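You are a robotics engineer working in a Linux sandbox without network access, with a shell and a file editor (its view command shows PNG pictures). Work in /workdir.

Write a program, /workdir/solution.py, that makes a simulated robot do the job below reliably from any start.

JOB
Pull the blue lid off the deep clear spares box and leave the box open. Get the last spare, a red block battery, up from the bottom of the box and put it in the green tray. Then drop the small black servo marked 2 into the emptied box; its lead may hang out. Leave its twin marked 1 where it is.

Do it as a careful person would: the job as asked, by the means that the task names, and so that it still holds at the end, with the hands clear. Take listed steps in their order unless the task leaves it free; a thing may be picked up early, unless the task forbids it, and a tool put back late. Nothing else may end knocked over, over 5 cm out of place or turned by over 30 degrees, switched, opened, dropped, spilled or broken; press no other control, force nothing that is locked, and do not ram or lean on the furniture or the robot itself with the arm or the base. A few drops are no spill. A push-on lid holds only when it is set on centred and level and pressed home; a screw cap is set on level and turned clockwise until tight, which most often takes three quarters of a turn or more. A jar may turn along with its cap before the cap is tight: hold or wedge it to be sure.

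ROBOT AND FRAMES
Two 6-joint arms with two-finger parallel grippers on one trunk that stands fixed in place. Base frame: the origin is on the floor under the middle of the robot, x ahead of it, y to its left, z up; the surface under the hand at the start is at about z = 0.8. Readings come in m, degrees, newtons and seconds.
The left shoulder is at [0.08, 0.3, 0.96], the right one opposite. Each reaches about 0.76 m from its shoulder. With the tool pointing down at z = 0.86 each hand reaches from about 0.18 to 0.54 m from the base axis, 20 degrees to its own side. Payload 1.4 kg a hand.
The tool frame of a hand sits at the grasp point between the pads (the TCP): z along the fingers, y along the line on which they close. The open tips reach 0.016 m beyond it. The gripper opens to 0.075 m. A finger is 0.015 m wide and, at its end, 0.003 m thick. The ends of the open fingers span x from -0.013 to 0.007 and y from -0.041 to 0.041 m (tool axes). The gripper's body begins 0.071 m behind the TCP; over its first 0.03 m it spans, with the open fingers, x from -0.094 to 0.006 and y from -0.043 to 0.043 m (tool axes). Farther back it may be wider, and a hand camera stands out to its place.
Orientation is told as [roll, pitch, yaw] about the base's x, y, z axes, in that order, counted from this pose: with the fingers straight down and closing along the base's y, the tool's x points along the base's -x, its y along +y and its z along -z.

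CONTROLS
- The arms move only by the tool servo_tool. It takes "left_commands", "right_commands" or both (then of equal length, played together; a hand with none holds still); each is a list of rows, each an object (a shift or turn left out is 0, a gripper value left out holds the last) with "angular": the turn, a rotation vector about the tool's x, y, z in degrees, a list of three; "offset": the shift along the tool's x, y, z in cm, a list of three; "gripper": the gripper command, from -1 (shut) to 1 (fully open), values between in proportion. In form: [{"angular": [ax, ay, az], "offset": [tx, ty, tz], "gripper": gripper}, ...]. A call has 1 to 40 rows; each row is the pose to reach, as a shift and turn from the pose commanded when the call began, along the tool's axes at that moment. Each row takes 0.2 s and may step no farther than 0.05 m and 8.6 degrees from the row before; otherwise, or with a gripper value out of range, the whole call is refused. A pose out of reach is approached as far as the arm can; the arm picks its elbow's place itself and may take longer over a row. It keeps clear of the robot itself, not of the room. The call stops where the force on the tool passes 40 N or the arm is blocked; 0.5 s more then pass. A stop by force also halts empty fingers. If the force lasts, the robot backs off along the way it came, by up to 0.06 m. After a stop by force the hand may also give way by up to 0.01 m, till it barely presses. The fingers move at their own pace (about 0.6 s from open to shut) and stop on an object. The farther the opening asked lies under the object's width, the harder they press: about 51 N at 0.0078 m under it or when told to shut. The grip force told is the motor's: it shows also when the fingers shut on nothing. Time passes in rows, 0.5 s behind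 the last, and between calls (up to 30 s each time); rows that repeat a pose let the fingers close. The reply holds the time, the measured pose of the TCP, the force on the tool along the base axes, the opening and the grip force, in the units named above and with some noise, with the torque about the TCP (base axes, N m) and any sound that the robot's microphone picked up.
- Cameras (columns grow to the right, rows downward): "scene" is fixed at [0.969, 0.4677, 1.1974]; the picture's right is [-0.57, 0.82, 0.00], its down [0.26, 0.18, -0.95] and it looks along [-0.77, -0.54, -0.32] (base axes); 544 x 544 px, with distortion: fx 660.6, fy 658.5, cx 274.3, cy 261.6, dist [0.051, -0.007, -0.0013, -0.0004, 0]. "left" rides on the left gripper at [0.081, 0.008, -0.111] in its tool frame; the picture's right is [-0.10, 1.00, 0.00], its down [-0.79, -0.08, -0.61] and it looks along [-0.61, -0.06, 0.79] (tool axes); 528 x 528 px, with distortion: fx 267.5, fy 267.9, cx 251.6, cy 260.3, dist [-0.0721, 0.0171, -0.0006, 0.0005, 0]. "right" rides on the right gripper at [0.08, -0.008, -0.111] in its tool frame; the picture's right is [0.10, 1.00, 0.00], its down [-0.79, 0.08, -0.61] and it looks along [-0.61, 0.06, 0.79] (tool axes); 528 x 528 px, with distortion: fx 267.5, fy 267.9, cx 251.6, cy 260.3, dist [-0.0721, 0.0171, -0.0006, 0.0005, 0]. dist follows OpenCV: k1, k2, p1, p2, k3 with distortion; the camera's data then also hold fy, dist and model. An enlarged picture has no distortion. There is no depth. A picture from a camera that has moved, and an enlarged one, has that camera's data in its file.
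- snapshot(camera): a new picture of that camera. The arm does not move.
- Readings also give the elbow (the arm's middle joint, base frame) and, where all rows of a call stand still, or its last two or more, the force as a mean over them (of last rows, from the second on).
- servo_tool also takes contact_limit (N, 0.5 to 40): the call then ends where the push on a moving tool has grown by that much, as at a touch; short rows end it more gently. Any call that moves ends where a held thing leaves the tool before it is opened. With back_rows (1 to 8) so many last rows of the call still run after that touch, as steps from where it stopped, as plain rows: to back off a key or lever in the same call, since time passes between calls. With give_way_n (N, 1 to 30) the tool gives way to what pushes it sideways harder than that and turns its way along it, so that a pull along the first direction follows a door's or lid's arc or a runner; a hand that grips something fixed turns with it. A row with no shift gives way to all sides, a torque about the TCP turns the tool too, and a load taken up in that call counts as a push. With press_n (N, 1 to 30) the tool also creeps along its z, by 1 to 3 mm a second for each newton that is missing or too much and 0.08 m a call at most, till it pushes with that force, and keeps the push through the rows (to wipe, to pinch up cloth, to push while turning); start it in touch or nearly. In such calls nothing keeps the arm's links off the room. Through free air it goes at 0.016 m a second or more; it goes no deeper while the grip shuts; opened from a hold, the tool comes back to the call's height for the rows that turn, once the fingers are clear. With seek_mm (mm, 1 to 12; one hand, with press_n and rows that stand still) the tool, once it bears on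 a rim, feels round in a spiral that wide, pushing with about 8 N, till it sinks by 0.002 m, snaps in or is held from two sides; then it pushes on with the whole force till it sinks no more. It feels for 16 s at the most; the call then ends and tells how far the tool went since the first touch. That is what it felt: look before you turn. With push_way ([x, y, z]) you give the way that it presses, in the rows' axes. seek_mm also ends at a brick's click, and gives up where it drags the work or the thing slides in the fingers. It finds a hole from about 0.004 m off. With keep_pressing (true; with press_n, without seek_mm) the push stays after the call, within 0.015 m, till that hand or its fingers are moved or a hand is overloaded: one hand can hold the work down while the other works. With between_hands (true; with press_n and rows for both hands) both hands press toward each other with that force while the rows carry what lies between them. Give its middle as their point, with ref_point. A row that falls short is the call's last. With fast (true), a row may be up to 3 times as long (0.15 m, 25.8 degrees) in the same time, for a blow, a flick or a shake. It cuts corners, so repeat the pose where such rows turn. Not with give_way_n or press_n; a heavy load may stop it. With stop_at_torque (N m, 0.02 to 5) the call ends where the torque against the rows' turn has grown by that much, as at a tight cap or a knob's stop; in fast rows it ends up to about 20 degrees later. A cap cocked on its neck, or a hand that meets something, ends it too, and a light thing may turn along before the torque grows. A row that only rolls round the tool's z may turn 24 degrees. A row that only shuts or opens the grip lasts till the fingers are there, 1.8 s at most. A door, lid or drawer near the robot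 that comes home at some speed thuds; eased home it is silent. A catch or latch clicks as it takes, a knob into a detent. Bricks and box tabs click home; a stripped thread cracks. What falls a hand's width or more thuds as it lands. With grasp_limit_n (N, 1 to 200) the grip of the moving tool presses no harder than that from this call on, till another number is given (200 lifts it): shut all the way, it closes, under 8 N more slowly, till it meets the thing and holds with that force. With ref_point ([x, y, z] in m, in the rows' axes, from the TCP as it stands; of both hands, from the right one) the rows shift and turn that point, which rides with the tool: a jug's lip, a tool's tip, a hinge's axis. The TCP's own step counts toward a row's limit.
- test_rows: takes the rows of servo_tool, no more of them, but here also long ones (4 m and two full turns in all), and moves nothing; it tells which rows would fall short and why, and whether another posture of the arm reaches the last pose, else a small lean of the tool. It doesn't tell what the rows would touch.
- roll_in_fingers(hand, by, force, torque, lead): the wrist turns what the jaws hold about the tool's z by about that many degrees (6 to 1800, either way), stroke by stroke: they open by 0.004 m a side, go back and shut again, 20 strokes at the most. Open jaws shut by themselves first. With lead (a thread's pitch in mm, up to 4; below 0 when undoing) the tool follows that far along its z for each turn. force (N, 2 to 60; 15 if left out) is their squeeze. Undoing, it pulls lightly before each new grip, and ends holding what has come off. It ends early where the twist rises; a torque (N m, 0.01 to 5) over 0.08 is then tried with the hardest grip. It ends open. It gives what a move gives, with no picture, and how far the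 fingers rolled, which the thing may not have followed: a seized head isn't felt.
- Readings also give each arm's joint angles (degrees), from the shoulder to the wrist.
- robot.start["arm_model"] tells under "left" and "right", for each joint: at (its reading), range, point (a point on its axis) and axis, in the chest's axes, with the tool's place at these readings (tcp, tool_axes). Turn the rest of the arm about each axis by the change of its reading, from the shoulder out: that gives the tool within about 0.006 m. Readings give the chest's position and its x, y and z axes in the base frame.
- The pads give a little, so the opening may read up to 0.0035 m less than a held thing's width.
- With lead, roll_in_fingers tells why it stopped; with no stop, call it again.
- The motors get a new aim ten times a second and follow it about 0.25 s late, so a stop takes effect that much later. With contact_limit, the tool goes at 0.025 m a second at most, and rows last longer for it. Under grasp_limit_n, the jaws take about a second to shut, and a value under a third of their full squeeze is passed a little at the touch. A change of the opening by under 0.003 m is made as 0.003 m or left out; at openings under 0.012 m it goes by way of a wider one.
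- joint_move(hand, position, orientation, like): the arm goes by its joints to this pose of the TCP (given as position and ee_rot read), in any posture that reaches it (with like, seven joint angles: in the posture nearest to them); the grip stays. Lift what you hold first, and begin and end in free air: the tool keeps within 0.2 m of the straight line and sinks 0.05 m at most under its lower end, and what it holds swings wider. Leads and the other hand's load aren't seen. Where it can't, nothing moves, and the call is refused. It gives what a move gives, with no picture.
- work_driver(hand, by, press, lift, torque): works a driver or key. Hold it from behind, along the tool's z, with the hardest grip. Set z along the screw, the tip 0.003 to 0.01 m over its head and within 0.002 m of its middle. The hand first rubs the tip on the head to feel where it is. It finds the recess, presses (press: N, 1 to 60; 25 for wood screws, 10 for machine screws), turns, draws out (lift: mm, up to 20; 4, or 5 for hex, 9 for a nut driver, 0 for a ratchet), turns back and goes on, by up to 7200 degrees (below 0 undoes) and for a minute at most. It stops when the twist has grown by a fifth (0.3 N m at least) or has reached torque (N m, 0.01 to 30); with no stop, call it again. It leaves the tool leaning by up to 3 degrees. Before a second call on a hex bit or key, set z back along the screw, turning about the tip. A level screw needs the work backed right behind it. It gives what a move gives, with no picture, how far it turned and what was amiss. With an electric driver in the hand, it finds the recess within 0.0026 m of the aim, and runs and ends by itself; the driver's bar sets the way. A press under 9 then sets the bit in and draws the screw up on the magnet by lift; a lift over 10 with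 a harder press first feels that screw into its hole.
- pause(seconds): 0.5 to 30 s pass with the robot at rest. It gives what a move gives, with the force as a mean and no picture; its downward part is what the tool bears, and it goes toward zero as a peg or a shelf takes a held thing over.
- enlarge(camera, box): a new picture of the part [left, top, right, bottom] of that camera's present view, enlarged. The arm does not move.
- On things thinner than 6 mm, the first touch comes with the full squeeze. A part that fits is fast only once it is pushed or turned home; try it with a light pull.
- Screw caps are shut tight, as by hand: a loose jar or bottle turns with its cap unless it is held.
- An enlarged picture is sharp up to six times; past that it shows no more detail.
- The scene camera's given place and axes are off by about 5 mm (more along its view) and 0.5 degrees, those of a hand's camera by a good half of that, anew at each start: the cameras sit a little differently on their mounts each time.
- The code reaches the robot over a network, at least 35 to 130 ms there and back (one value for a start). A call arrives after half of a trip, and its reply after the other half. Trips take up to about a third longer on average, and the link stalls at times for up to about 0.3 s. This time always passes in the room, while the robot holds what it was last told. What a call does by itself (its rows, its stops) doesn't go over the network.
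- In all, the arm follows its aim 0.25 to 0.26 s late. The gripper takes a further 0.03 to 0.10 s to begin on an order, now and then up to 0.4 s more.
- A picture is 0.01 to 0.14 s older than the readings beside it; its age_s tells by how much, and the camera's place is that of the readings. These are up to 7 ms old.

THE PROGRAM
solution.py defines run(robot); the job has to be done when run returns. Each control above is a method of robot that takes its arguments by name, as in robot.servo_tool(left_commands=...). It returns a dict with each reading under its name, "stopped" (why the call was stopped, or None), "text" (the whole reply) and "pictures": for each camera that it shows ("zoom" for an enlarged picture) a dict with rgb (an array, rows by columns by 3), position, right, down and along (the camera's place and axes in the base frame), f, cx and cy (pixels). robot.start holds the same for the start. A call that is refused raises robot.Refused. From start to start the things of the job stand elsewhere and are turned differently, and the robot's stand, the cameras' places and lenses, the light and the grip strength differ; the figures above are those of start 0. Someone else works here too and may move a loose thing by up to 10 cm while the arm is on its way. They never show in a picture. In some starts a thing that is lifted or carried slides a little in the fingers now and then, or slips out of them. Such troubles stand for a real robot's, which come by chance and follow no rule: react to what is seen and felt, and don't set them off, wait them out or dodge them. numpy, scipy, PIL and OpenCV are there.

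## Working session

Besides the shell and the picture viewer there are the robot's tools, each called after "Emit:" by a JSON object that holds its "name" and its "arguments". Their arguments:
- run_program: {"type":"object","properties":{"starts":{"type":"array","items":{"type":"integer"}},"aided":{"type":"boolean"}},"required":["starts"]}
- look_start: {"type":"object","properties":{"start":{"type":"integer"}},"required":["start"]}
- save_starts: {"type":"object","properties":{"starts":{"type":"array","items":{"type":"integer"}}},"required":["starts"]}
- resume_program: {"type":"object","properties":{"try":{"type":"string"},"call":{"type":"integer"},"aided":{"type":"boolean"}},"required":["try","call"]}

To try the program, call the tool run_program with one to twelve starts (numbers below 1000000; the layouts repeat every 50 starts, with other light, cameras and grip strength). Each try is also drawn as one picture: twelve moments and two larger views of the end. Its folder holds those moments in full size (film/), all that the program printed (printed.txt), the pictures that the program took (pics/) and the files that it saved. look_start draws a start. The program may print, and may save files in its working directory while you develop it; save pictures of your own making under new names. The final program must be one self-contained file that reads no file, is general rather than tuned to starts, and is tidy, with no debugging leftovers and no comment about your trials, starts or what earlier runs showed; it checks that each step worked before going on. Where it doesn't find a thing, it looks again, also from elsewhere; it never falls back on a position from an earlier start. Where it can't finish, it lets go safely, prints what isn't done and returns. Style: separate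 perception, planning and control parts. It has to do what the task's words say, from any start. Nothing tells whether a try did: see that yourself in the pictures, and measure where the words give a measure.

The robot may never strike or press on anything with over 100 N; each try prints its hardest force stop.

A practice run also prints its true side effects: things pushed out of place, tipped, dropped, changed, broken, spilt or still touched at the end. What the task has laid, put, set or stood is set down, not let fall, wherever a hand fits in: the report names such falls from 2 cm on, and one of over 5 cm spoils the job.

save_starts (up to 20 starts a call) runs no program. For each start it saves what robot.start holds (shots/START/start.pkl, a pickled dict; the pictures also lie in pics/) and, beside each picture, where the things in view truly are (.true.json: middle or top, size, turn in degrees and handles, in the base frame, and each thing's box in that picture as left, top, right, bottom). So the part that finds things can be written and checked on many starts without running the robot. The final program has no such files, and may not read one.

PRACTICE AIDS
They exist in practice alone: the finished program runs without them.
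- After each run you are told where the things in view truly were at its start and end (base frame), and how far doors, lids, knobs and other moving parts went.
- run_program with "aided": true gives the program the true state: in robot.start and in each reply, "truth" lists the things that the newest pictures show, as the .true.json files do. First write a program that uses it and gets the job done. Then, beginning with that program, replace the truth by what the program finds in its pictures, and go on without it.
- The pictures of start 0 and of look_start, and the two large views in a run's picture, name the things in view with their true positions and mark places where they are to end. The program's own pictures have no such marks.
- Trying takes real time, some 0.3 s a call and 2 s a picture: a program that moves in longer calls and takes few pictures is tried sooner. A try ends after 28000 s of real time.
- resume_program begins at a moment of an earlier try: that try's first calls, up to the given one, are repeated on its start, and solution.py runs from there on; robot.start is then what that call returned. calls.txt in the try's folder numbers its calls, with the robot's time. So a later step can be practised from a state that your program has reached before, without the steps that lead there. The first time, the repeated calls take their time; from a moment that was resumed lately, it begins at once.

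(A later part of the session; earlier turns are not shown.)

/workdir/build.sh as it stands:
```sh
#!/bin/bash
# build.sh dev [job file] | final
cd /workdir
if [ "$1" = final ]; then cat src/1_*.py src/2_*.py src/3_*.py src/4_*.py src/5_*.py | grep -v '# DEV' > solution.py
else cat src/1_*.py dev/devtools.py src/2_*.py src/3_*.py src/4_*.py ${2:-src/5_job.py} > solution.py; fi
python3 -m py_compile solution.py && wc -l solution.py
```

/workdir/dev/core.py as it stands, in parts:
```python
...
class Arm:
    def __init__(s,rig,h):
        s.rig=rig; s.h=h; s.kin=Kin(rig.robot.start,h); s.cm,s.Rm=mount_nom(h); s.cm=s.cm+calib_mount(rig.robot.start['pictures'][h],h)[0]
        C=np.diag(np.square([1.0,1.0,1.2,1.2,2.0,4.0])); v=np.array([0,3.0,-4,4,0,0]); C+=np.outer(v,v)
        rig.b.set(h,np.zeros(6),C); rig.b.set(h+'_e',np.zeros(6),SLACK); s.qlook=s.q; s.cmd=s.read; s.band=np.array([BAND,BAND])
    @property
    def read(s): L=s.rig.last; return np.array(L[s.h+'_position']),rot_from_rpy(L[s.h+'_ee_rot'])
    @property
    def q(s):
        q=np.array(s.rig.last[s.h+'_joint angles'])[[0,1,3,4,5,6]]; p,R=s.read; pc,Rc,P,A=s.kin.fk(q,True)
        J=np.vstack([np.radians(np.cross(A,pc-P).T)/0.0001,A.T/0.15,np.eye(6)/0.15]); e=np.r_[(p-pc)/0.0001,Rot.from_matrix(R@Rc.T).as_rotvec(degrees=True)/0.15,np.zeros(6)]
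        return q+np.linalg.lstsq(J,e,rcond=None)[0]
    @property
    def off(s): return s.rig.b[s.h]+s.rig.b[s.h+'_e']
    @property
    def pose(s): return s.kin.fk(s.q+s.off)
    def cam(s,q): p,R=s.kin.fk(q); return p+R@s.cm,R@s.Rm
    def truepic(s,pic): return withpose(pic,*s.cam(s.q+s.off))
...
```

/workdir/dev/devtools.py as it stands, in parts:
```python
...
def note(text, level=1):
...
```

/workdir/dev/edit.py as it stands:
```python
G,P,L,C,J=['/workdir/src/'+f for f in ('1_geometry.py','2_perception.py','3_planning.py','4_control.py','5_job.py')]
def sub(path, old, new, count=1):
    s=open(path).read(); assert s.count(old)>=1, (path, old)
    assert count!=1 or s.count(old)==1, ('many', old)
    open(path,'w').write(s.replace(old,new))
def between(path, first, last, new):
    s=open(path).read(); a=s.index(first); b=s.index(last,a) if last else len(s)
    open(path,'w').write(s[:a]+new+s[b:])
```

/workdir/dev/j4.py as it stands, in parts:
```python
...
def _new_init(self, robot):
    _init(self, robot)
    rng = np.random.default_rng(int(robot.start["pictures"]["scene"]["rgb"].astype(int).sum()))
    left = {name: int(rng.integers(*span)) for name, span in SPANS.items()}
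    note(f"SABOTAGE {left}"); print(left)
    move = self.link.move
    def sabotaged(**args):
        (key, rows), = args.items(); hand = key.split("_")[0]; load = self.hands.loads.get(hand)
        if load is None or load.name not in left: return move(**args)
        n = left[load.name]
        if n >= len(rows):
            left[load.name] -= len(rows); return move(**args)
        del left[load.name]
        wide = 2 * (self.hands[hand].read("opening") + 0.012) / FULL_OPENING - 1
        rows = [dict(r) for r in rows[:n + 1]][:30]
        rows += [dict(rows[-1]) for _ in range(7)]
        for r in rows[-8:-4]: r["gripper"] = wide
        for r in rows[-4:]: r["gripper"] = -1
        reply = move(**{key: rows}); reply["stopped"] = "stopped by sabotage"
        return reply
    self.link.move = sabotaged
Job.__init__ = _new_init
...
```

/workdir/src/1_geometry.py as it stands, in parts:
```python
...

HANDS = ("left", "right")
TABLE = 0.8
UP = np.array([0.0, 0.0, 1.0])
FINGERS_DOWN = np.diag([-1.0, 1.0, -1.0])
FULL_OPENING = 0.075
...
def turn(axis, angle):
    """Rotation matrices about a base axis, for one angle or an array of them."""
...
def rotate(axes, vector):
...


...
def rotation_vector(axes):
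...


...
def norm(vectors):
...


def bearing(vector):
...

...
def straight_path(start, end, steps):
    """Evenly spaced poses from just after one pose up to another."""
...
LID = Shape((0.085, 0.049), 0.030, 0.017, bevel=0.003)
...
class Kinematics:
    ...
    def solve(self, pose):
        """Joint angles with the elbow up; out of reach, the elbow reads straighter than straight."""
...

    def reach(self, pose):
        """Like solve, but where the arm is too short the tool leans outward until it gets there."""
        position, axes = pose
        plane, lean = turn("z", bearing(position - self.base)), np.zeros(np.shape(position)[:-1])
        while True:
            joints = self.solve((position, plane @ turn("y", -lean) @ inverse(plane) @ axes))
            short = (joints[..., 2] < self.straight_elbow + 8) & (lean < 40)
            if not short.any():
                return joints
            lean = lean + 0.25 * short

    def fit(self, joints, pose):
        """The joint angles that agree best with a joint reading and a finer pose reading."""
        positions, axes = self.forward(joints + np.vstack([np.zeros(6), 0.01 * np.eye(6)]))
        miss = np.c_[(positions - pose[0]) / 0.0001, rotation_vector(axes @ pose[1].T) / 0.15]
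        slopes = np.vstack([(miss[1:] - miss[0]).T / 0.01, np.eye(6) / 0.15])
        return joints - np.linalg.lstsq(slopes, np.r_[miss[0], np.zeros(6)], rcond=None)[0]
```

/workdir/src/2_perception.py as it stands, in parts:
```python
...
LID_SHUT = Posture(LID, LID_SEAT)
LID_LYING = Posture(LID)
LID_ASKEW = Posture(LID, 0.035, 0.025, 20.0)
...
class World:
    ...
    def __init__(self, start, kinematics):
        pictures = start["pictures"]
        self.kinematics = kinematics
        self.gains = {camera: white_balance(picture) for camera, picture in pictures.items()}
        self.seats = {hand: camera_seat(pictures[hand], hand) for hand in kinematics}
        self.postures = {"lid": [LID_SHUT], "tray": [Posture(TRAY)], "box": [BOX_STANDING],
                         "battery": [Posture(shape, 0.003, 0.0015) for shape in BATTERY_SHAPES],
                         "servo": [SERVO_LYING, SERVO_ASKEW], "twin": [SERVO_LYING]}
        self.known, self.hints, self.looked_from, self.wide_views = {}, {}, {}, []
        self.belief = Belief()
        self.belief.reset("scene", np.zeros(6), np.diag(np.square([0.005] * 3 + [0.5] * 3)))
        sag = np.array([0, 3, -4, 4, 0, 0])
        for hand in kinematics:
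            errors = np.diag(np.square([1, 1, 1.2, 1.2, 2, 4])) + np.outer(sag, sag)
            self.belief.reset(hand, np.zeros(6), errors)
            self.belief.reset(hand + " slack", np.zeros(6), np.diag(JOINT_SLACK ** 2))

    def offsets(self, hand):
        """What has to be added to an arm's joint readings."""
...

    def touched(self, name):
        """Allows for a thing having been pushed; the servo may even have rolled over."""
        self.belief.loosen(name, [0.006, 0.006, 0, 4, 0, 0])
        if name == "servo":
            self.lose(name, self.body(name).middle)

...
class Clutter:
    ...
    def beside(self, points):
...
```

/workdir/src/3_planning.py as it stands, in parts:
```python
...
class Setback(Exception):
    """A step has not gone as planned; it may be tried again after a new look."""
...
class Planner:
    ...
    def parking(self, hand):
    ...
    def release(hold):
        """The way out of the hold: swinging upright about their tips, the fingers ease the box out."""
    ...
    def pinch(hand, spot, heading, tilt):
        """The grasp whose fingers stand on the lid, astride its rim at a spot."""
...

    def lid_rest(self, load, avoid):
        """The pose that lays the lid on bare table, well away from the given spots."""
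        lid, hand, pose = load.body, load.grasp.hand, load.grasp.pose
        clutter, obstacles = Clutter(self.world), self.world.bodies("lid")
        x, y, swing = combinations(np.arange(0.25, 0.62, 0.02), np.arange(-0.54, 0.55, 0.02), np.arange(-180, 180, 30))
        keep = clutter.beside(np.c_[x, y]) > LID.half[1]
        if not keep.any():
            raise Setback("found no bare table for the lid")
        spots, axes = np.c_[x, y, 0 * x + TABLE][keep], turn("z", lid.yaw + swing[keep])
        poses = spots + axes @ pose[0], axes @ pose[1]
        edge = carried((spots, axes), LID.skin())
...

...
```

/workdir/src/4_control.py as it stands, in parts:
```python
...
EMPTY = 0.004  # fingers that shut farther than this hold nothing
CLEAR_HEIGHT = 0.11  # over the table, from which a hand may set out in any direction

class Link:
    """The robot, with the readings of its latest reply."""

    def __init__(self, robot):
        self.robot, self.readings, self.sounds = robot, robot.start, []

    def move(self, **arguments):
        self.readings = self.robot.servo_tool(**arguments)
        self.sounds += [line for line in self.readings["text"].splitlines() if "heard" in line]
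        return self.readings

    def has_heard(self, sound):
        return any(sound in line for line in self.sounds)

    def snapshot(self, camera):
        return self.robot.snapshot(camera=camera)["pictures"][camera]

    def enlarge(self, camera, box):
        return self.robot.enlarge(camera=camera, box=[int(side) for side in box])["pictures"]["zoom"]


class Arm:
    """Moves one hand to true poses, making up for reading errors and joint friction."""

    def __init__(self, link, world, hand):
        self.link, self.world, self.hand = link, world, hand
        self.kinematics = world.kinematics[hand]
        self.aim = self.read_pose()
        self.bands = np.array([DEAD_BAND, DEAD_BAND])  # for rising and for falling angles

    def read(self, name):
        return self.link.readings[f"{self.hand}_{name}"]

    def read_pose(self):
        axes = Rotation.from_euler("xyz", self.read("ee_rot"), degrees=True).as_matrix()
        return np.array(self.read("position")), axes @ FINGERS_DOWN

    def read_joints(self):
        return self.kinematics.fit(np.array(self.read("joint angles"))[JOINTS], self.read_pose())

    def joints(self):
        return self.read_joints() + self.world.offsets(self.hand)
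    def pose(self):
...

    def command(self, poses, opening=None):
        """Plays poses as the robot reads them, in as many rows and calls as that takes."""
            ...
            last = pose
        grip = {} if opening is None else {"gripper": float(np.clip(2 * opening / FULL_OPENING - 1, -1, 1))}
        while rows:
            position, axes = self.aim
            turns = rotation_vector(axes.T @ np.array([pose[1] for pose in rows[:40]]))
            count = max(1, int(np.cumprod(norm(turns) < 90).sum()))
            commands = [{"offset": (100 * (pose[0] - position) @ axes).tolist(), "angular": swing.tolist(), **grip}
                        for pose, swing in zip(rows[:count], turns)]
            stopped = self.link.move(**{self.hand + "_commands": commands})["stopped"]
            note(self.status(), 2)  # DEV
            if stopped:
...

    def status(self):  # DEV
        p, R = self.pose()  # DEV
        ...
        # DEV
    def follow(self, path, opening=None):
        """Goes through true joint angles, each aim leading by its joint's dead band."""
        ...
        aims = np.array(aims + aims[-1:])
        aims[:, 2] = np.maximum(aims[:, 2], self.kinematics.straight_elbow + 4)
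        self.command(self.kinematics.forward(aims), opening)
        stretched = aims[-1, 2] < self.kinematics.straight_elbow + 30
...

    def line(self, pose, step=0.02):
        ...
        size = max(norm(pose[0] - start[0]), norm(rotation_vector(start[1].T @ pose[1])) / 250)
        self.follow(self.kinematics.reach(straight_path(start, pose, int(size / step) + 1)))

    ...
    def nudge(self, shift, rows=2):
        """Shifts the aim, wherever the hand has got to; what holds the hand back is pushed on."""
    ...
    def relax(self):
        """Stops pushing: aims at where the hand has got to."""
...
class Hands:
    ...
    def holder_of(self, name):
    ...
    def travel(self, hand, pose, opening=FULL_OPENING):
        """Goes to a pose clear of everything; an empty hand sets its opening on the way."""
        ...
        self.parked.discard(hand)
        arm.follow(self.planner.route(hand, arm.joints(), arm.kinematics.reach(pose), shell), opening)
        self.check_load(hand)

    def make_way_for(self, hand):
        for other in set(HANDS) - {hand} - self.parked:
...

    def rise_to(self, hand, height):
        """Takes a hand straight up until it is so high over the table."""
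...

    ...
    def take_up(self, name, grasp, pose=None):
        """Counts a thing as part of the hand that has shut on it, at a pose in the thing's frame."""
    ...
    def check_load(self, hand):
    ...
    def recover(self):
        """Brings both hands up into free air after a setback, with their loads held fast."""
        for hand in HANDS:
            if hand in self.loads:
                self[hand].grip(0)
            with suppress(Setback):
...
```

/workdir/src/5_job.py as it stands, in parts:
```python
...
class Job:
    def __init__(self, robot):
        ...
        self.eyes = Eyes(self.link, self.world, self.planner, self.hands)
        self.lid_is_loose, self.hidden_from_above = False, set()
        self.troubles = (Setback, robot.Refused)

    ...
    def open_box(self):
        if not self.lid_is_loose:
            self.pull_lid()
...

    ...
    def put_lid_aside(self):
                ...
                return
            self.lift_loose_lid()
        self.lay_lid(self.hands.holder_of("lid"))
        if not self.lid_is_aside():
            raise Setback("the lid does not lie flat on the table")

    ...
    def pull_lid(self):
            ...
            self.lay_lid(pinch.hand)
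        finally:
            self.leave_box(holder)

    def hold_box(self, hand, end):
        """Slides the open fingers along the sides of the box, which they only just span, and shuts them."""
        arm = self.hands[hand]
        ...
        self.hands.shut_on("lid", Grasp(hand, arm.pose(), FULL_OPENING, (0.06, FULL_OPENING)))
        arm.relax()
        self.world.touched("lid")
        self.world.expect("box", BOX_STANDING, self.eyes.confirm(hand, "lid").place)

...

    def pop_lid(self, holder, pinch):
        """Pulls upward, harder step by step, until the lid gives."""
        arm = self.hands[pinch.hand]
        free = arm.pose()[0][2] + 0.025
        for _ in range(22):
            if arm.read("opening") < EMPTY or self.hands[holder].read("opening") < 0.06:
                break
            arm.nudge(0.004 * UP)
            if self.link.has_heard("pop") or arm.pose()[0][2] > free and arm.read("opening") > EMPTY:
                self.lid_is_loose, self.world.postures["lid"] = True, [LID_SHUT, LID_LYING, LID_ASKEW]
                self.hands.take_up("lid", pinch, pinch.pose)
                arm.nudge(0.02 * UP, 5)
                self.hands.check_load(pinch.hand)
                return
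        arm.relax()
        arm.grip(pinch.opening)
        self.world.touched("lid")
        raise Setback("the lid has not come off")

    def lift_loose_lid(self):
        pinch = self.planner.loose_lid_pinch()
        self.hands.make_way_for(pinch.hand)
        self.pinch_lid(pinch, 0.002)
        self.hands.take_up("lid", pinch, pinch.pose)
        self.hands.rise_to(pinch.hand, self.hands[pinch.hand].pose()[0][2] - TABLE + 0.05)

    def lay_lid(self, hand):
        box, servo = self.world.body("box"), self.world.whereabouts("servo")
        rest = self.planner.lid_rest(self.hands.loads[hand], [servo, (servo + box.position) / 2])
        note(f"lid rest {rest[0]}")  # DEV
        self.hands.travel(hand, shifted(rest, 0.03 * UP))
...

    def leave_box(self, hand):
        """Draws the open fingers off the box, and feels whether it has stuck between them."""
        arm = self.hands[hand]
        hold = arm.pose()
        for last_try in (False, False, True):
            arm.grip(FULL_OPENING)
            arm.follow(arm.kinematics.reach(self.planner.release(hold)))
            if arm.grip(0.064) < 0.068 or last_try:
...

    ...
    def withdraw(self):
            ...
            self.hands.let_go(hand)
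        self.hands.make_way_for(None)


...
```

```bash
cd /workdir && python3 - <<'E'
exec(open('dev/edit.py').read())
between(G,'    def reach(self, pose):','    def fit(self, joints, pose):','''    def reach(self, pose, bend):
        """Like solve, but stops short of a pose where the elbow would keep less than so much bend."""
        position, axes = pose
        step = rotate(turn("z", bearing(position - self.base)), [0.001, 0, 0])
        for _ in range(100):
            joints = self.solve((position, axes))
            short = joints[..., 2:3] < self.straight_elbow + bend
            if not short.any():
                break
            position = position - step * short
        return joints

''')
between(C,'class Link:','    def has_heard','''class Link:
    """The robot, with the readings of its latest reply and the pose that each hand was told last."""

    def __init__(self, robot):
        self.robot, self.readings, self.sounds = robot, robot.start, []
        self.aims = {hand: self.read_pose(hand) for hand in HANDS}

    def read_pose(self, hand):
        axes = Rotation.from_euler("xyz", self.readings[hand + "_ee_rot"], degrees=True).as_matrix()
        return np.array(self.readings[hand + "_position"]), axes @ FINGERS_DOWN

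    def play(self, hand, rows, opening):
        """Sends poses in one call; it is a setback if the call ends early."""
        position, axes = self.aims[hand]
        grip = {} if opening is None else {"gripper": float(np.clip(2 * opening / FULL_OPENING - 1, -1, 1))}
        commands = [{"offset": (100 * (row[0] - position) @ axes).tolist(),
                     "angular": rotation_vector(axes.T @ row[1]).tolist(), **grip} for row in rows]
        self.readings, self.aims[hand] = self.move(**{hand + "_commands": commands}), rows[-1]
        lines = self.readings["text"].splitlines()
        self.sounds += [line for line in lines if "heard" in line]
        trouble = self.readings["stopped"] or next((line for line in lines if "out of reach" in line), None)
        if trouble:
            note(f"{self.readings['time']} TROUBLE {trouble}")  # DEV
            self.anchor()
            raise Setback(trouble)

    def move(self, **arguments):
        return self.robot.servo_tool(**arguments)

    def anchor(self):
        """Tells both hands to stay where they are, so that their aims are known again."""
        for hand in HANDS:
            self.aims[hand] = self.read_pose(hand)
            position, orientation, like = (self.readings[f"{hand}_{name}"]
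                                           for name in ("position", "ee_rot", "joint angles"))
            with suppress(self.robot.Refused):
                self.readings = self.robot.joint_move(hand=hand, position=position, orientation=orientation, like=like)

''')
sub(C,'''        self.aim = self.read_pose()
        self.bands''','''        self.bands''')
between(C,'    def read_pose(self):\n        axes = Rotation.from_euler("xyz", self.read("ee_rot")','    def read_joints','')
sub(C,'''    def read(self, name):''','''    @property
    def aim(self):
        return self.link.aims[self.hand]

    def read(self, name):''')
sub(C,'self.read_pose())\n\n    def joints','self.link.read_pose(self.hand))\n\n    def joints')
between(C,'        grip = {} if opening is None else {"gripper": float(np.clip(2 * opening / FULL_OPENING - 1, -1, 1))}\n        while rows:','    def status(self)','''        while rows:
            turns = rotation_vector(self.aim[1].T @ np.array([pose[1] for pose in rows[:40]]))
            count = max(1, int(np.cumprod(norm(turns) < 90).sum()))
            self.link.play(self.hand, rows[:count], opening)
            note(self.status(), 2)  # DEV
            rows = rows[count:]

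''')
sub(C,'''    def command(self, poses, opening=None):''','''    def reach(self, poses):
        """True joint angles for poses, with the elbow bent enough in truth and by its reading."""
        return self.kinematics.reach(poses, max(16 + self.world.offsets(self.hand)[2], 10))

    def command(self, poses, opening=None):''')
sub(C,'''        aims[:, 2] = np.maximum(aims[:, 2], self.kinematics.straight_elbow + 4)
''','')
sub(C,'self.follow(self.kinematics.reach(straight_path(','self.follow(self.reach(straight_path(')
sub(C,'arm.kinematics.reach(pose), shell)','arm.reach(pose), shell)')
sub(J,'arm.follow(arm.kinematics.reach(self.planner.release(hold)))','arm.follow(arm.reach(self.planner.release(hold)))')
# lid rest on this hand's side of the other one
sub(L,'''    def lid_rest(self, load, avoid):
        """The pose that lays the lid on bare table, well away from the given spots."""''','''    def lid_rest(self, load, other_hand, avoid):
        """The pose that lays the lid on bare table, on this side of the other hand and away from some spots."""''')
sub(L,'''        keep = clutter.beside(np.c_[x, y]) > LID.half[1]
''','''        keep = (clutter.beside(np.c_[x, y]) > LID.half[1]) & (self.kinematics[hand].side * (y - other_hand[1]) > 0.25)
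''')
sub(J,'''        rest = self.planner.lid_rest(self.hands.loads[hand], [servo, (servo + box.position) / 2])''','''        rest = self.planner.lid_rest(self.hands.loads[hand], self.hands[OTHER[hand]].pose()[0],
                                     [servo, (servo + box.position) / 2])''')
sub(G,'HANDS = ("left", "right")\n','HANDS = ("left", "right")\nOTHER = {"left": "right", "right": "left"}\n')
between(C,'    def make_way_for(self, hand):','    def rise_to','''    def park(self, hand):
        if hand not in self.parked:
            self.travel(hand, self.planner.parking(hand))
            self.parked.add(hand)

    def make_way_for(self, hand):
        self.park(OTHER[hand])

''')
sub(J,'''        self.hands.make_way_for(None)
''','''        for hand in HANDS:
            self.hands.park(hand)
''')
sub(J,'''            self.lift_loose_lid()
        self.lay_lid(self.hands.holder_of("lid"))
''','''            self.lift_loose_lid()
        self.hands.make_way_for(self.hands.holder_of("lid"))
        self.lay_lid(self.hands.holder_of("lid"))
''')
between(J,'    def pop_lid(self, holder, pinch):','    def lift_loose_lid','''    def pop_lid(self, holder, pinch):
        """Holds the box down and pulls the lid off; failing that, sets everything back and lets go."""
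        arm, start = self.hands[pinch.hand], self.hands[pinch.hand].pose()
        try:
            self.hands[holder].nudge(-0.01 * UP, 3)
            self.tug(arm, self.hands[holder])
        except Setback:
            arm.line(start, 0.004)
            arm.grip(pinch.opening)
            self.world.touched("lid")
            raise
        self.lid_is_loose, self.world.postures["lid"] = True, [LID_SHUT, LID_LYING, LID_ASKEW]
        self.hands.take_up("lid", pinch, pinch.pose)
        arm.nudge(0.02 * UP, 5)
        self.hands.check_load(pinch.hand)

    def tug(self, puller, holder):
        """Pulls upward, harder step by step, until the lid gives."""
        free = puller.pose()[0][2] + 0.025
        for _ in range(22):
            puller.nudge(0.004 * UP)
            if self.link.has_heard("pop"):
                return
            if puller.read("opening") < EMPTY or holder.read("opening") < 0.06:
                break
            if puller.pose()[0][2] > free:
                return
        raise Setback("the lid has not come off")

''')
sub(J,'''        finally:
            self.leave_box(holder)
''','''        finally:
            with suppress(Setback):
                self.hands.rise_to(pinch.hand, CLEAR_HEIGHT)
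            self.leave_box(holder)
''')
E
grep -n "kinematics.reach\|read_pose\|self.aim =" src/*; ./build.sh dev
```

```text
src/4_control.py:17:        self.aims = {hand: self.read_pose(hand) for hand in HANDS}
src/4_control.py:19:    def read_pose(self, hand):
src/4_control.py:44:            self.aims[hand] = self.read_pose(hand)
src/4_control.py:76:        return self.kinematics.fit(np.array(self.read("joint angles"))[JOINTS], self.link.read_pose(self.hand))
src/4_control.py:86:        return self.kinematics.reach(poses, max(16 + self.world.offsets(self.hand)[2], 10))
1844 solution.py
```

```bash
cd /workdir && python3 - <<'E'
exec(open('dev/edit.py').read())
sub(C,'''    def move(self, **arguments):
        return self.robot.servo_tool(**arguments)

''','')
sub(C,'self.move(**{hand + "_commands": commands}), rows[-1]','self.robot.servo_tool(**{hand + "_commands": commands}), rows[-1]')
sub('/workdir/dev/j4.py','move = self.link.move','move = self.link.robot.servo_tool')
sub('/workdir/dev/j4.py','self.link.move = sabotaged','self.link.robot.servo_tool = sabotaged')
sub(J,'''        except Setback:
            arm.line(start, 0.004)
            arm.grip(pinch.opening)
            self.world.touched("lid")
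            raise
        self.lid_is_loose, self.world.postures["lid"] = True, [LID_SHUT, LID_LYING, LID_ASKEW]
''','''        except Setback:
            if self.link.has_heard("pop"):
                self.world.loosen_lid()
            self.world.touched("lid")
            arm.line(start, 0.004)
            arm.grip(pinch.opening)
            raise
        self.world.loosen_lid()
''')
sub(J,'if not self.lid_is_loose:','if not self.world.lid_is_loose:')
sub(J,'self.lid_is_loose, self.hidden_from_above = False, set()','self.hidden_from_above = set()')
sub(P,'''        self.known, self.hints, self.looked_from, self.wide_views = {}, {}, {}, []
''','''        self.known, self.hints, self.looked_from, self.wide_views = {}, {}, {}, []
        self.lid_is_loose = False
''')
sub(P,'''    def touched(self, name):''','''    def loosen_lid(self):
        self.lid_is_loose, self.postures["lid"] = True, [LID_SHUT, LID_LYING, LID_ASKEW]

    def touched(self, name):''')
sub(J,'''        hold = arm.pose()
        for last_try''','''        arm.relax()
        hold = arm.pose()
        for last_try''')
E
./build.sh dev
```

```text
1848 solution.py
```

Emit:
{"name": "run_program", "arguments": {"starts": [17,25,26,27,28,29], "aided": true}}

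```text
start 17: the program ran to its end; ended at 253 s after 134 calls; force stops 0; side effects: none; picture: runs/033_start17/film.png
truly, at the start (base frame, m): spares box middle [0.43, -0.1, 0.83], turned -90.0 degrees; block battery middle [0.43, -0.13, 0.828], turned -90.0 degrees; passed parts tray top [0.475, 0.268, 0.803], turned 83.0 degrees; number two micro servo middle [0.685, 0.098, 0.806], turned -39.0 degrees; passed parts tray middle [0.475, 0.268, 0.811], turned 83.0 degrees; lid middle [0.43, -0.1, 0.859], turned -90.0 degrees; wire offcut middle [0.6, -0.311, 0.801], turned -80.0 degrees; brass standoff middle [0.597, 0.383, 0.802], turned -50.0 degrees; small nylon gear middle [0.63, 0.32, 0.804], turned -90.0 degrees; wire offcut middle [0.635, -0.331, 0.801], turned -30.0 degrees; power bank middle [0.611, 0.137, 0.807], turned -84.0 degrees; splitter board middle [0.615, -0.125, 0.804], turned -102.0 degrees; servo holder middle [0.635, 0.46, 0.808], turned -90.0 degrees; splitter board middle [0.69, -0.2, 0.804], turned -82.0 degrees; big speed controller middle [0.685, 0.179, 0.805], turned -63.0 degrees; motor wire middle [0.671, 0.139, 0.803]
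truly, at the end (base frame, m): spares box middle [0.43, -0.093, 0.83], turned -90.0 degrees; block battery middle [0.474, 0.27, 0.828], turned -79.0 degrees; passed parts tray top [0.475, 0.268, 0.803], turned 83.0 degrees; number two micro servo middle [0.428, -0.095, 0.812], turned 8.0 degrees; lid middle [0.5, 0.469, 0.808], turned -30.0 degrees; passed parts tray middle [0.475, 0.268, 0.811], turned 83.0 degrees; brass standoff middle [0.597, 0.383, 0.802], turned -50.0 degrees; servo lead middle [0.46, -0.148, 0.833]; wire offcut middle [0.6, -0.311, 0.801], turned -80.0 degrees; servo holder middle [0.635, 0.46, 0.808], turned -90.0 degrees; small nylon gear middle [0.63, 0.32, 0.804], turned -90.0 degrees; battery pack middle [0.635, 0.6, 0.829], turned -80.0 degrees; soldering iron middle [0.723, -0.43, 0.84], turned -90.0 degrees; number two servo shaft middle [0.431, -0.079, 0.808], turned to 20.0 degrees (shut -90.0, open 90.0); battery pack middle [0.608, 0.658, 0.807], turned -104.0 degrees; iron cord middle [0.691, -0.532, 0.808]
truly, parts that move: number two servo shaft turns from -90 (shut) to 90 (open) degrees: 20 at the start, 20 to 20 on the way, 20 at the end; parts scale tare button slides from 0 (shut) to 2 (open) mm: -0 at the start, -0 to -0 on the way, -0 at the end; centre button slides from 0 (shut) to 2 (open) mm: -0 at the start, -0 to -0 on the way, -0 at the end; tester power switch turns from 0 (shut) to 24 (open) degrees: -0 at the start, -0 to -0 on the way, -0 at the end; pulse knob turns from 0 (shut) to 270 (open) degrees: 67.5 at the start, 67.5 to 67.5 on the way, 67.5 at the end; big controller brake switch slides from 0 (shut) to 2 (open) mm: 0 at the start, 0 to 0 on the way, 0 at the end; number one servo shaft turns from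 -90 (shut) to 90 (open) degrees: -35 at the start, -35 to -35 on the way, -35 at the end
The job is done.

start 25: the program ran to its end; ended at 239 s after 126 calls; force stops 0; side effects: none; picture: runs/033_start25/film.png
truly, at the start (base frame, m): spares box middle [0.43, -0.2, 0.83], turned -90.0 degrees; block battery middle [0.43, -0.23, 0.828], turned -90.0 degrees; passed parts tray top [0.431, 0.185, 0.803], turned -57.0 degrees; number two micro servo middle [0.685, -0.002, 0.806], turned -39.0 degrees; passed parts tray middle [0.431, 0.185, 0.811], turned -57.0 degrees; lid middle [0.43, -0.2, 0.859], turned -90.0 degrees; brass standoff middle [0.597, 0.283, 0.802], turned -50.0 degrees; servo holder middle [0.635, 0.36, 0.808], turned -90.0 degrees; small nylon gear middle [0.63, 0.22, 0.804], turned -90.0 degrees; battery pack middle [0.635, 0.5, 0.829], turned -80.0 degrees; splitter board middle [0.615, -0.225, 0.804], turned -102.0 degrees; battery pack middle [0.608, 0.558, 0.807], turned -104.0 degrees; power bank middle [0.611, 0.037, 0.807], turned -84.0 degrees; big speed controller middle [0.685, 0.079, 0.805], turned -63.0 degrees; cable tie middle [0.616, -0.085, 0.802], turned 91.0 degrees; motor wire middle [0.671, 0.039, 0.803]
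truly, at the end (base frame, m): spares box middle [0.428, -0.192, 0.83], turned -90.0 degrees; block battery middle [0.431, 0.187, 0.828], turned -80.0 degrees; passed parts tray top [0.431, 0.185, 0.803], turned -57.0 degrees; number two micro servo middle [0.429, -0.174, 0.819], turned -72.0 degrees; lid middle [0.504, 0.376, 0.808], turned -60.0 degrees; servo lead middle [0.404, -0.209, 0.86]; number two servo plug middle [0.467, -0.202, 0.865], turned -4.0 degrees; passed parts tray middle [0.431, 0.185, 0.811], turned -57.0 degrees; number two servo shaft middle [0.441, -0.173, 0.807], turned to 20.0 degrees (shut -90.0, open 90.0); brass standoff middle [0.597, 0.283, 0.802], turned -50.0 degrees; splitter board middle [0.615, -0.225, 0.804], turned -102.0 degrees; small nylon gear middle [0.63, 0.22, 0.804], turned -90.0 degrees; soldering iron middle [0.723, -0.53, 0.84], turned -90.0 degrees; splitter board middle [0.69, -0.3, 0.804], turned -82.0 degrees
truly, parts that move: pulse knob turns from 0 (shut) to 270 (open) degrees: 67.5 at the start, 67.5 to 67.5 on the way, 67.5 at the end; centre button slides from 0 (shut) to 2 (open) mm: -0 at the start, -0 to -0 on the way, -0 at the end; number two servo shaft turns from -90 (shut) to 90 (open) degrees: 20 at the start, 20 to 20 on the way, 20 at the end; sweep button slides from 0 (shut) to 2 (open) mm: -0 at the start, -0 to -0 on the way, -0 at the end; tester power switch turns from 0 (shut) to 24 (open) degrees: -0 at the start, -0 to -0 on the way, -0 at the end; parts scale tare button slides from 0 (shut) to 2 (open) mm: -0 at the start, -0 to -0 on the way, -0 at the end; big controller brake switch slides from 0 (shut) to 2 (open) mm: 0 at the start, 0 to 0 on the way, 0 at the end; number one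 servo shaft turns from -90 (shut) to 90 (open) degrees: -35 at the start, -35 to -35 on the way, -35 at the end
The job is done.

start 26: the program ran to its end; ended at 241 s after 136 calls; force stops 0; side effects: none; picture: runs/033_start26/film.png
truly, at the start (base frame, m): spares box middle [0.43, -0.2, 0.83], turned -90.0 degrees; block battery middle [0.43, -0.23, 0.828], turned -90.0 degrees; passed parts tray top [0.453, 0.132, 0.803], turned -108.0 degrees; number two micro servo middle [0.685, -0.002, 0.806], turned -39.0 degrees; lid middle [0.43, -0.2, 0.859], turned -90.0 degrees; passed parts tray middle [0.453, 0.132, 0.811], turned -108.0 degrees; brass standoff middle [0.597, 0.283, 0.802], turned -50.0 degrees; servo holder middle [0.635, 0.36, 0.808], turned -90.0 degrees; small nylon gear middle [0.63, 0.22, 0.804], turned -90.0 degrees; battery pack middle [0.635, 0.5, 0.829], turned -80.0 degrees; wire offcut middle [0.6, -0.411, 0.801], turned -80.0 degrees; splitter board middle [0.615, -0.225, 0.804], turned -102.0 degrees; battery pack middle [0.608, 0.558, 0.807], turned -104.0 degrees; power bank middle [0.611, 0.037, 0.807], turned -84.0 degrees; wire offcut middle [0.635, -0.431, 0.801], turned -30.0 degrees; big speed controller middle [0.685, 0.079, 0.805], turned -63.0 degrees
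truly, at the end (base frame, m): spares box middle [0.428, -0.188, 0.83], turned -89.0 degrees; block battery middle [0.455, 0.134, 0.828], turned -38.0 degrees; passed parts tray top [0.453, 0.132, 0.803], turned -108.0 degrees; number two micro servo middle [0.434, -0.173, 0.816], turned -59.0 degrees; servo lead middle [0.43, -0.2, 0.861]; number two servo plug middle [0.497, -0.213, 0.811], turned -26.0 degrees; lid middle [0.565, 0.33, 0.81], turned -60.0 degrees; number two servo shaft middle [0.448, -0.171, 0.807], turned to 20.0 degrees (shut -90.0, open 90.0); wire offcut middle [0.6, -0.411, 0.801], turned -80.0 degrees; wire offcut middle [0.635, -0.431, 0.801], turned -30.0 degrees; battery pack middle [0.635, 0.5, 0.829], turned -80.0 degrees; battery pack middle [0.608, 0.558, 0.807], turned -104.0 degrees; passed parts tray middle [0.453, 0.132, 0.811], turned -108.0 degrees; servo holder middle [0.635, 0.36, 0.808], turned -90.0 degrees; splitter board middle [0.615, -0.225, 0.804], turned -102.0 degrees; soldering iron middle [0.723, -0.53, 0.84], turned -90.0 degrees
truly, parts that move: sweep button slides from 0 (shut) to 2 (open) mm: -0 at the start, -0 to -0 on the way, -0 at the end; number two servo shaft turns from -90 (shut) to 90 (open) degrees: 20 at the start, 20 to 20 on the way, 20 at the end; centre button slides from 0 (shut) to 2 (open) mm: -0 at the start, -0 to -0 on the way, -0 at the end; pulse knob turns from 0 (shut) to 270 (open) degrees: 67.5 at the start, 67.5 to 67.5 on the way, 67.5 at the end; tester power switch turns from 0 (shut) to 24 (open) degrees: -0 at the start, -0 to -0 on the way, -0 at the end; big controller brake switch slides from 0 (shut) to 2 (open) mm: 0 at the start, 0 to 0 on the way, 0 at the end; number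 one servo shaft turns from -90 (shut) to 90 (open) degrees: -35 at the start, -35 to -35 on the way, -35 at the end
The job is done.

start 27: the program ran to its end; ended at 260 s after 142 calls; force stops 0; side effects: none; picture: runs/033_start27/film.png
truly, at the start (base frame, m): spares box middle [0.43, -0.15, 0.83], turned -90.0 degrees; block battery middle [0.43, -0.18, 0.828], turned -90.0 degrees; passed parts tray top [0.381, 0.145, 0.803], turned -79.0 degrees; number two micro servo middle [0.685, 0.048, 0.806], turned -39.0 degrees; lid middle [0.43, -0.15, 0.859], turned -90.0 degrees; passed parts tray middle [0.381, 0.145, 0.811], turned -79.0 degrees; brass standoff middle [0.597, 0.333, 0.802], turned -50.0 degrees; wire offcut middle [0.6, -0.361, 0.801], turned -80.0 degrees; small nylon gear middle [0.63, 0.27, 0.804], turned -90.0 degrees; splitter board middle [0.615, -0.175, 0.804], turned -102.0 degrees; splitter board middle [0.69, -0.25, 0.804], turned -82.0 degrees; power bank middle [0.611, 0.087, 0.807], turned -84.0 degrees; big speed controller middle [0.685, 0.129, 0.805], turned -63.0 degrees; cable tie middle [0.616, -0.035, 0.802], turned 91.0 degrees; battery pack middle [0.635, 0.55, 0.829], turned -80.0 degrees; motor wire middle [0.671, 0.089, 0.803]
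truly, at the end (base frame, m): spares box middle [0.428, -0.14, 0.83], turned -89.0 degrees; block battery middle [0.38, 0.143, 0.828], turned -128.0 degrees; passed parts tray top [0.381, 0.145, 0.803], turned -79.0 degrees; number two micro servo middle [0.434, -0.122, 0.811], turned -2.0 degrees; servo lead middle [0.452, -0.179, 0.839]; lid middle [0.537, 0.274, 0.808], turned -60.0 degrees; passed parts tray middle [0.381, 0.145, 0.811], turned -79.0 degrees; number two servo plug middle [0.521, -0.158, 0.807], turned 4.0 degrees; number two servo shaft middle [0.44, -0.106, 0.809], turned to 20.0 degrees (shut -90.0, open 90.0); soldering iron middle [0.723, -0.48, 0.84], turned -90.0 degrees; small nylon gear middle [0.63, 0.27, 0.804], turned -90.0 degrees; splitter board middle [0.615, -0.175, 0.804], turned -102.0 degrees; splitter board middle [0.69, -0.25, 0.804], turned -82.0 degrees; iron cord middle [0.691, -0.582, 0.808]; iron stand middle [0.73, -0.48, 0.825], turned -90.0 degrees
truly, parts that move: number two servo shaft turns from -90 (shut) to 90 (open) degrees: 20 at the start, 20 to 20 on the way, 20 at the end; big controller brake switch slides from 0 (shut) to 2 (open) mm: 0 at the start, 0 to 0 on the way, 0 at the end; number one servo shaft turns from -90 (shut) to 90 (open) degrees: -35 at the start, -35 to -35 on the way, -35 at the end
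The job is done.

start 28: the program ran to its end; ended at 269 s after 141 calls; force stops 0; side effects: none; picture: runs/033_start28/film.png
truly, at the start (base frame, m): spares box middle [0.38, -0.2, 0.83], turned -90.0 degrees; block battery middle [0.38, -0.23, 0.828], turned -90.0 degrees; passed parts tray top [0.327, 0.038, 0.803], turned 141.0 degrees; number two micro servo middle [0.635, -0.002, 0.806], turned -39.0 degrees; lid middle [0.38, -0.2, 0.859], turned -90.0 degrees; brass standoff middle [0.547, 0.283, 0.802], turned -50.0 degrees; splitter board middle [0.565, -0.225, 0.804], turned -102.0 degrees; servo holder middle [0.585, 0.36, 0.808], turned -90.0 degrees; small nylon gear middle [0.58, 0.22, 0.804], turned -90.0 degrees; splitter board middle [0.64, -0.3, 0.804], turned -82.0 degrees; cable tie middle [0.566, -0.085, 0.802], turned 91.0 degrees; battery pack middle [0.585, 0.5, 0.829], turned -80.0 degrees; passed parts tray middle [0.327, 0.038, 0.811], turned 141.0 degrees; battery pack middle [0.558, 0.558, 0.807], turned -104.0 degrees; power bank middle [0.561, 0.037, 0.807], turned -84.0 degrees; servo lead middle [0.617, -0.063, 0.803]
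truly, at the end (base frame, m): spares box middle [0.377, -0.19, 0.83], turned -89.0 degrees; block battery middle [0.332, 0.04, 0.828], turned -157.0 degrees; passed parts tray top [0.327, 0.038, 0.803], turned 141.0 degrees; number two micro servo middle [0.387, -0.171, 0.813], turned -22.0 degrees; servo lead middle [0.373, -0.225, 0.836]; wire offcut middle [0.55, -0.411, 0.801], turned -80.0 degrees; number two servo plug middle [0.404, -0.192, 0.811], turned 34.0 degrees; number two servo shaft middle [0.398, -0.159, 0.808], turned to 20.1 degrees (shut -90.0, open 90.0); brass standoff middle [0.547, 0.283, 0.802], turned -50.0 degrees; lid middle [0.468, 0.196, 0.808], turned -91.0 degrees; servo holder middle [0.585, 0.36, 0.808], turned -90.0 degrees; splitter board middle [0.565, -0.225, 0.804], turned -102.0 degrees; soldering iron middle [0.673, -0.53, 0.84], turned -90.0 degrees; small nylon gear middle [0.58, 0.22, 0.804], turned -90.0 degrees; iron stand middle [0.68, -0.53, 0.825], turned -90.0 degrees; iron cord middle [0.641, -0.632, 0.808]
truly, parts that move: centre button slides from 0 (shut) to 2 (open) mm: -0 at the start, -0 to -0 on the way, -0 at the end; sweep button slides from 0 (shut) to 2 (open) mm: -0 at the start, -0 to -0 on the way, -0 at the end; number two servo shaft turns from -90 (shut) to 90 (open) degrees: 20 at the start, 20 to 20.1 on the way, 20.1 at the end; big controller brake switch slides from 0 (shut) to 2 (open) mm: 0 at the start, 0 to 0 on the way, 0 at the end; number one servo shaft turns from -90 (shut) to 90 (open) degrees: -35 at the start, -35 to -35 on the way, -35 at the end
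The job is done.

start 29: the program ran to its end; ended at 265 s after 138 calls; force stops 0; side effects: none; picture: runs/033_start29/film.png
truly, at the start (base frame, m): spares box middle [0.38, -0.15, 0.83], turned -90.0 degrees; block battery middle [0.38, -0.18, 0.828], turned -90.0 degrees; passed parts tray top [0.401, 0.197, 0.803], turned -75.0 degrees; number two micro servo middle [0.635, 0.048, 0.806], turned -39.0 degrees; passed parts tray middle [0.401, 0.197, 0.811], turned -75.0 degrees; lid middle [0.38, -0.15, 0.859], turned -90.0 degrees; brass standoff middle [0.547, 0.333, 0.802], turned -50.0 degrees; wire offcut middle [0.55, -0.361, 0.801], turned -80.0 degrees; small nylon gear middle [0.58, 0.27, 0.804], turned -90.0 degrees; splitter board middle [0.565, -0.175, 0.804], turned -102.0 degrees; servo holder middle [0.585, 0.41, 0.808], turned -90.0 degrees; splitter board middle [0.64, -0.25, 0.804], turned -82.0 degrees; power bank middle [0.561, 0.087, 0.807], turned -84.0 degrees; big speed controller middle [0.635, 0.129, 0.805], turned -63.0 degrees; battery pack middle [0.585, 0.55, 0.829], turned -80.0 degrees; cable tie middle [0.566, -0.035, 0.802], turned 91.0 degrees
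truly, at the end (base frame, m): spares box middle [0.379, -0.142, 0.83], turned -90.0 degrees; block battery middle [0.4, 0.199, 0.828], turned -89.0 degrees; passed parts tray top [0.401, 0.197, 0.803], turned -75.0 degrees; number two micro servo middle [0.382, -0.141, 0.813], turned -13.0 degrees; lid middle [0.457, 0.422, 0.808], turned -60.0 degrees; servo lead middle [0.394, -0.199, 0.83]; passed parts tray middle [0.401, 0.197, 0.811], turned -75.0 degrees; brass standoff middle [0.547, 0.333, 0.802], turned -50.0 degrees; number two servo plug middle [0.458, -0.159, 0.803], turned 7.0 degrees; number two servo shaft middle [0.39, -0.127, 0.808], turned to 20.0 degrees (shut -90.0, open 90.0); small nylon gear middle [0.58, 0.27, 0.804], turned -90.0 degrees; soldering iron middle [0.673, -0.48, 0.84], turned -90.0 degrees; splitter board middle [0.565, -0.175, 0.804], turned -102.0 degrees; splitter board middle [0.64, -0.25, 0.804], turned -82.0 degrees; iron cord middle [0.641, -0.582, 0.808]; iron stand middle [0.68, -0.48, 0.825], turned -90.0 degrees
truly, parts that move: sweep button slides from 0 (shut) to 2 (open) mm: -0 at the start, -0 to -0 on the way, -0 at the end; number two servo shaft turns from -90 (shut) to 90 (open) degrees: 20 at the start, 20 to 20 on the way, 20 at the end; centre button slides from 0 (shut) to 2 (open) mm: -0 at the start, -0 to -0 on the way, -0 at the end; tester power switch turns from 0 (shut) to 24 (open) degrees: -0 at the start, -0 to -0 on the way, -0 at the end; number one servo shaft turns from -90 (shut) to 90 (open) degrees: -35 at the start, -35 to -35 on the way, -35 at the end; big controller brake switch slides from 0 (shut) to 2 (open) mm: 0 at the start, 0 to 0 on the way, 0 at the end
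The job is done.
```

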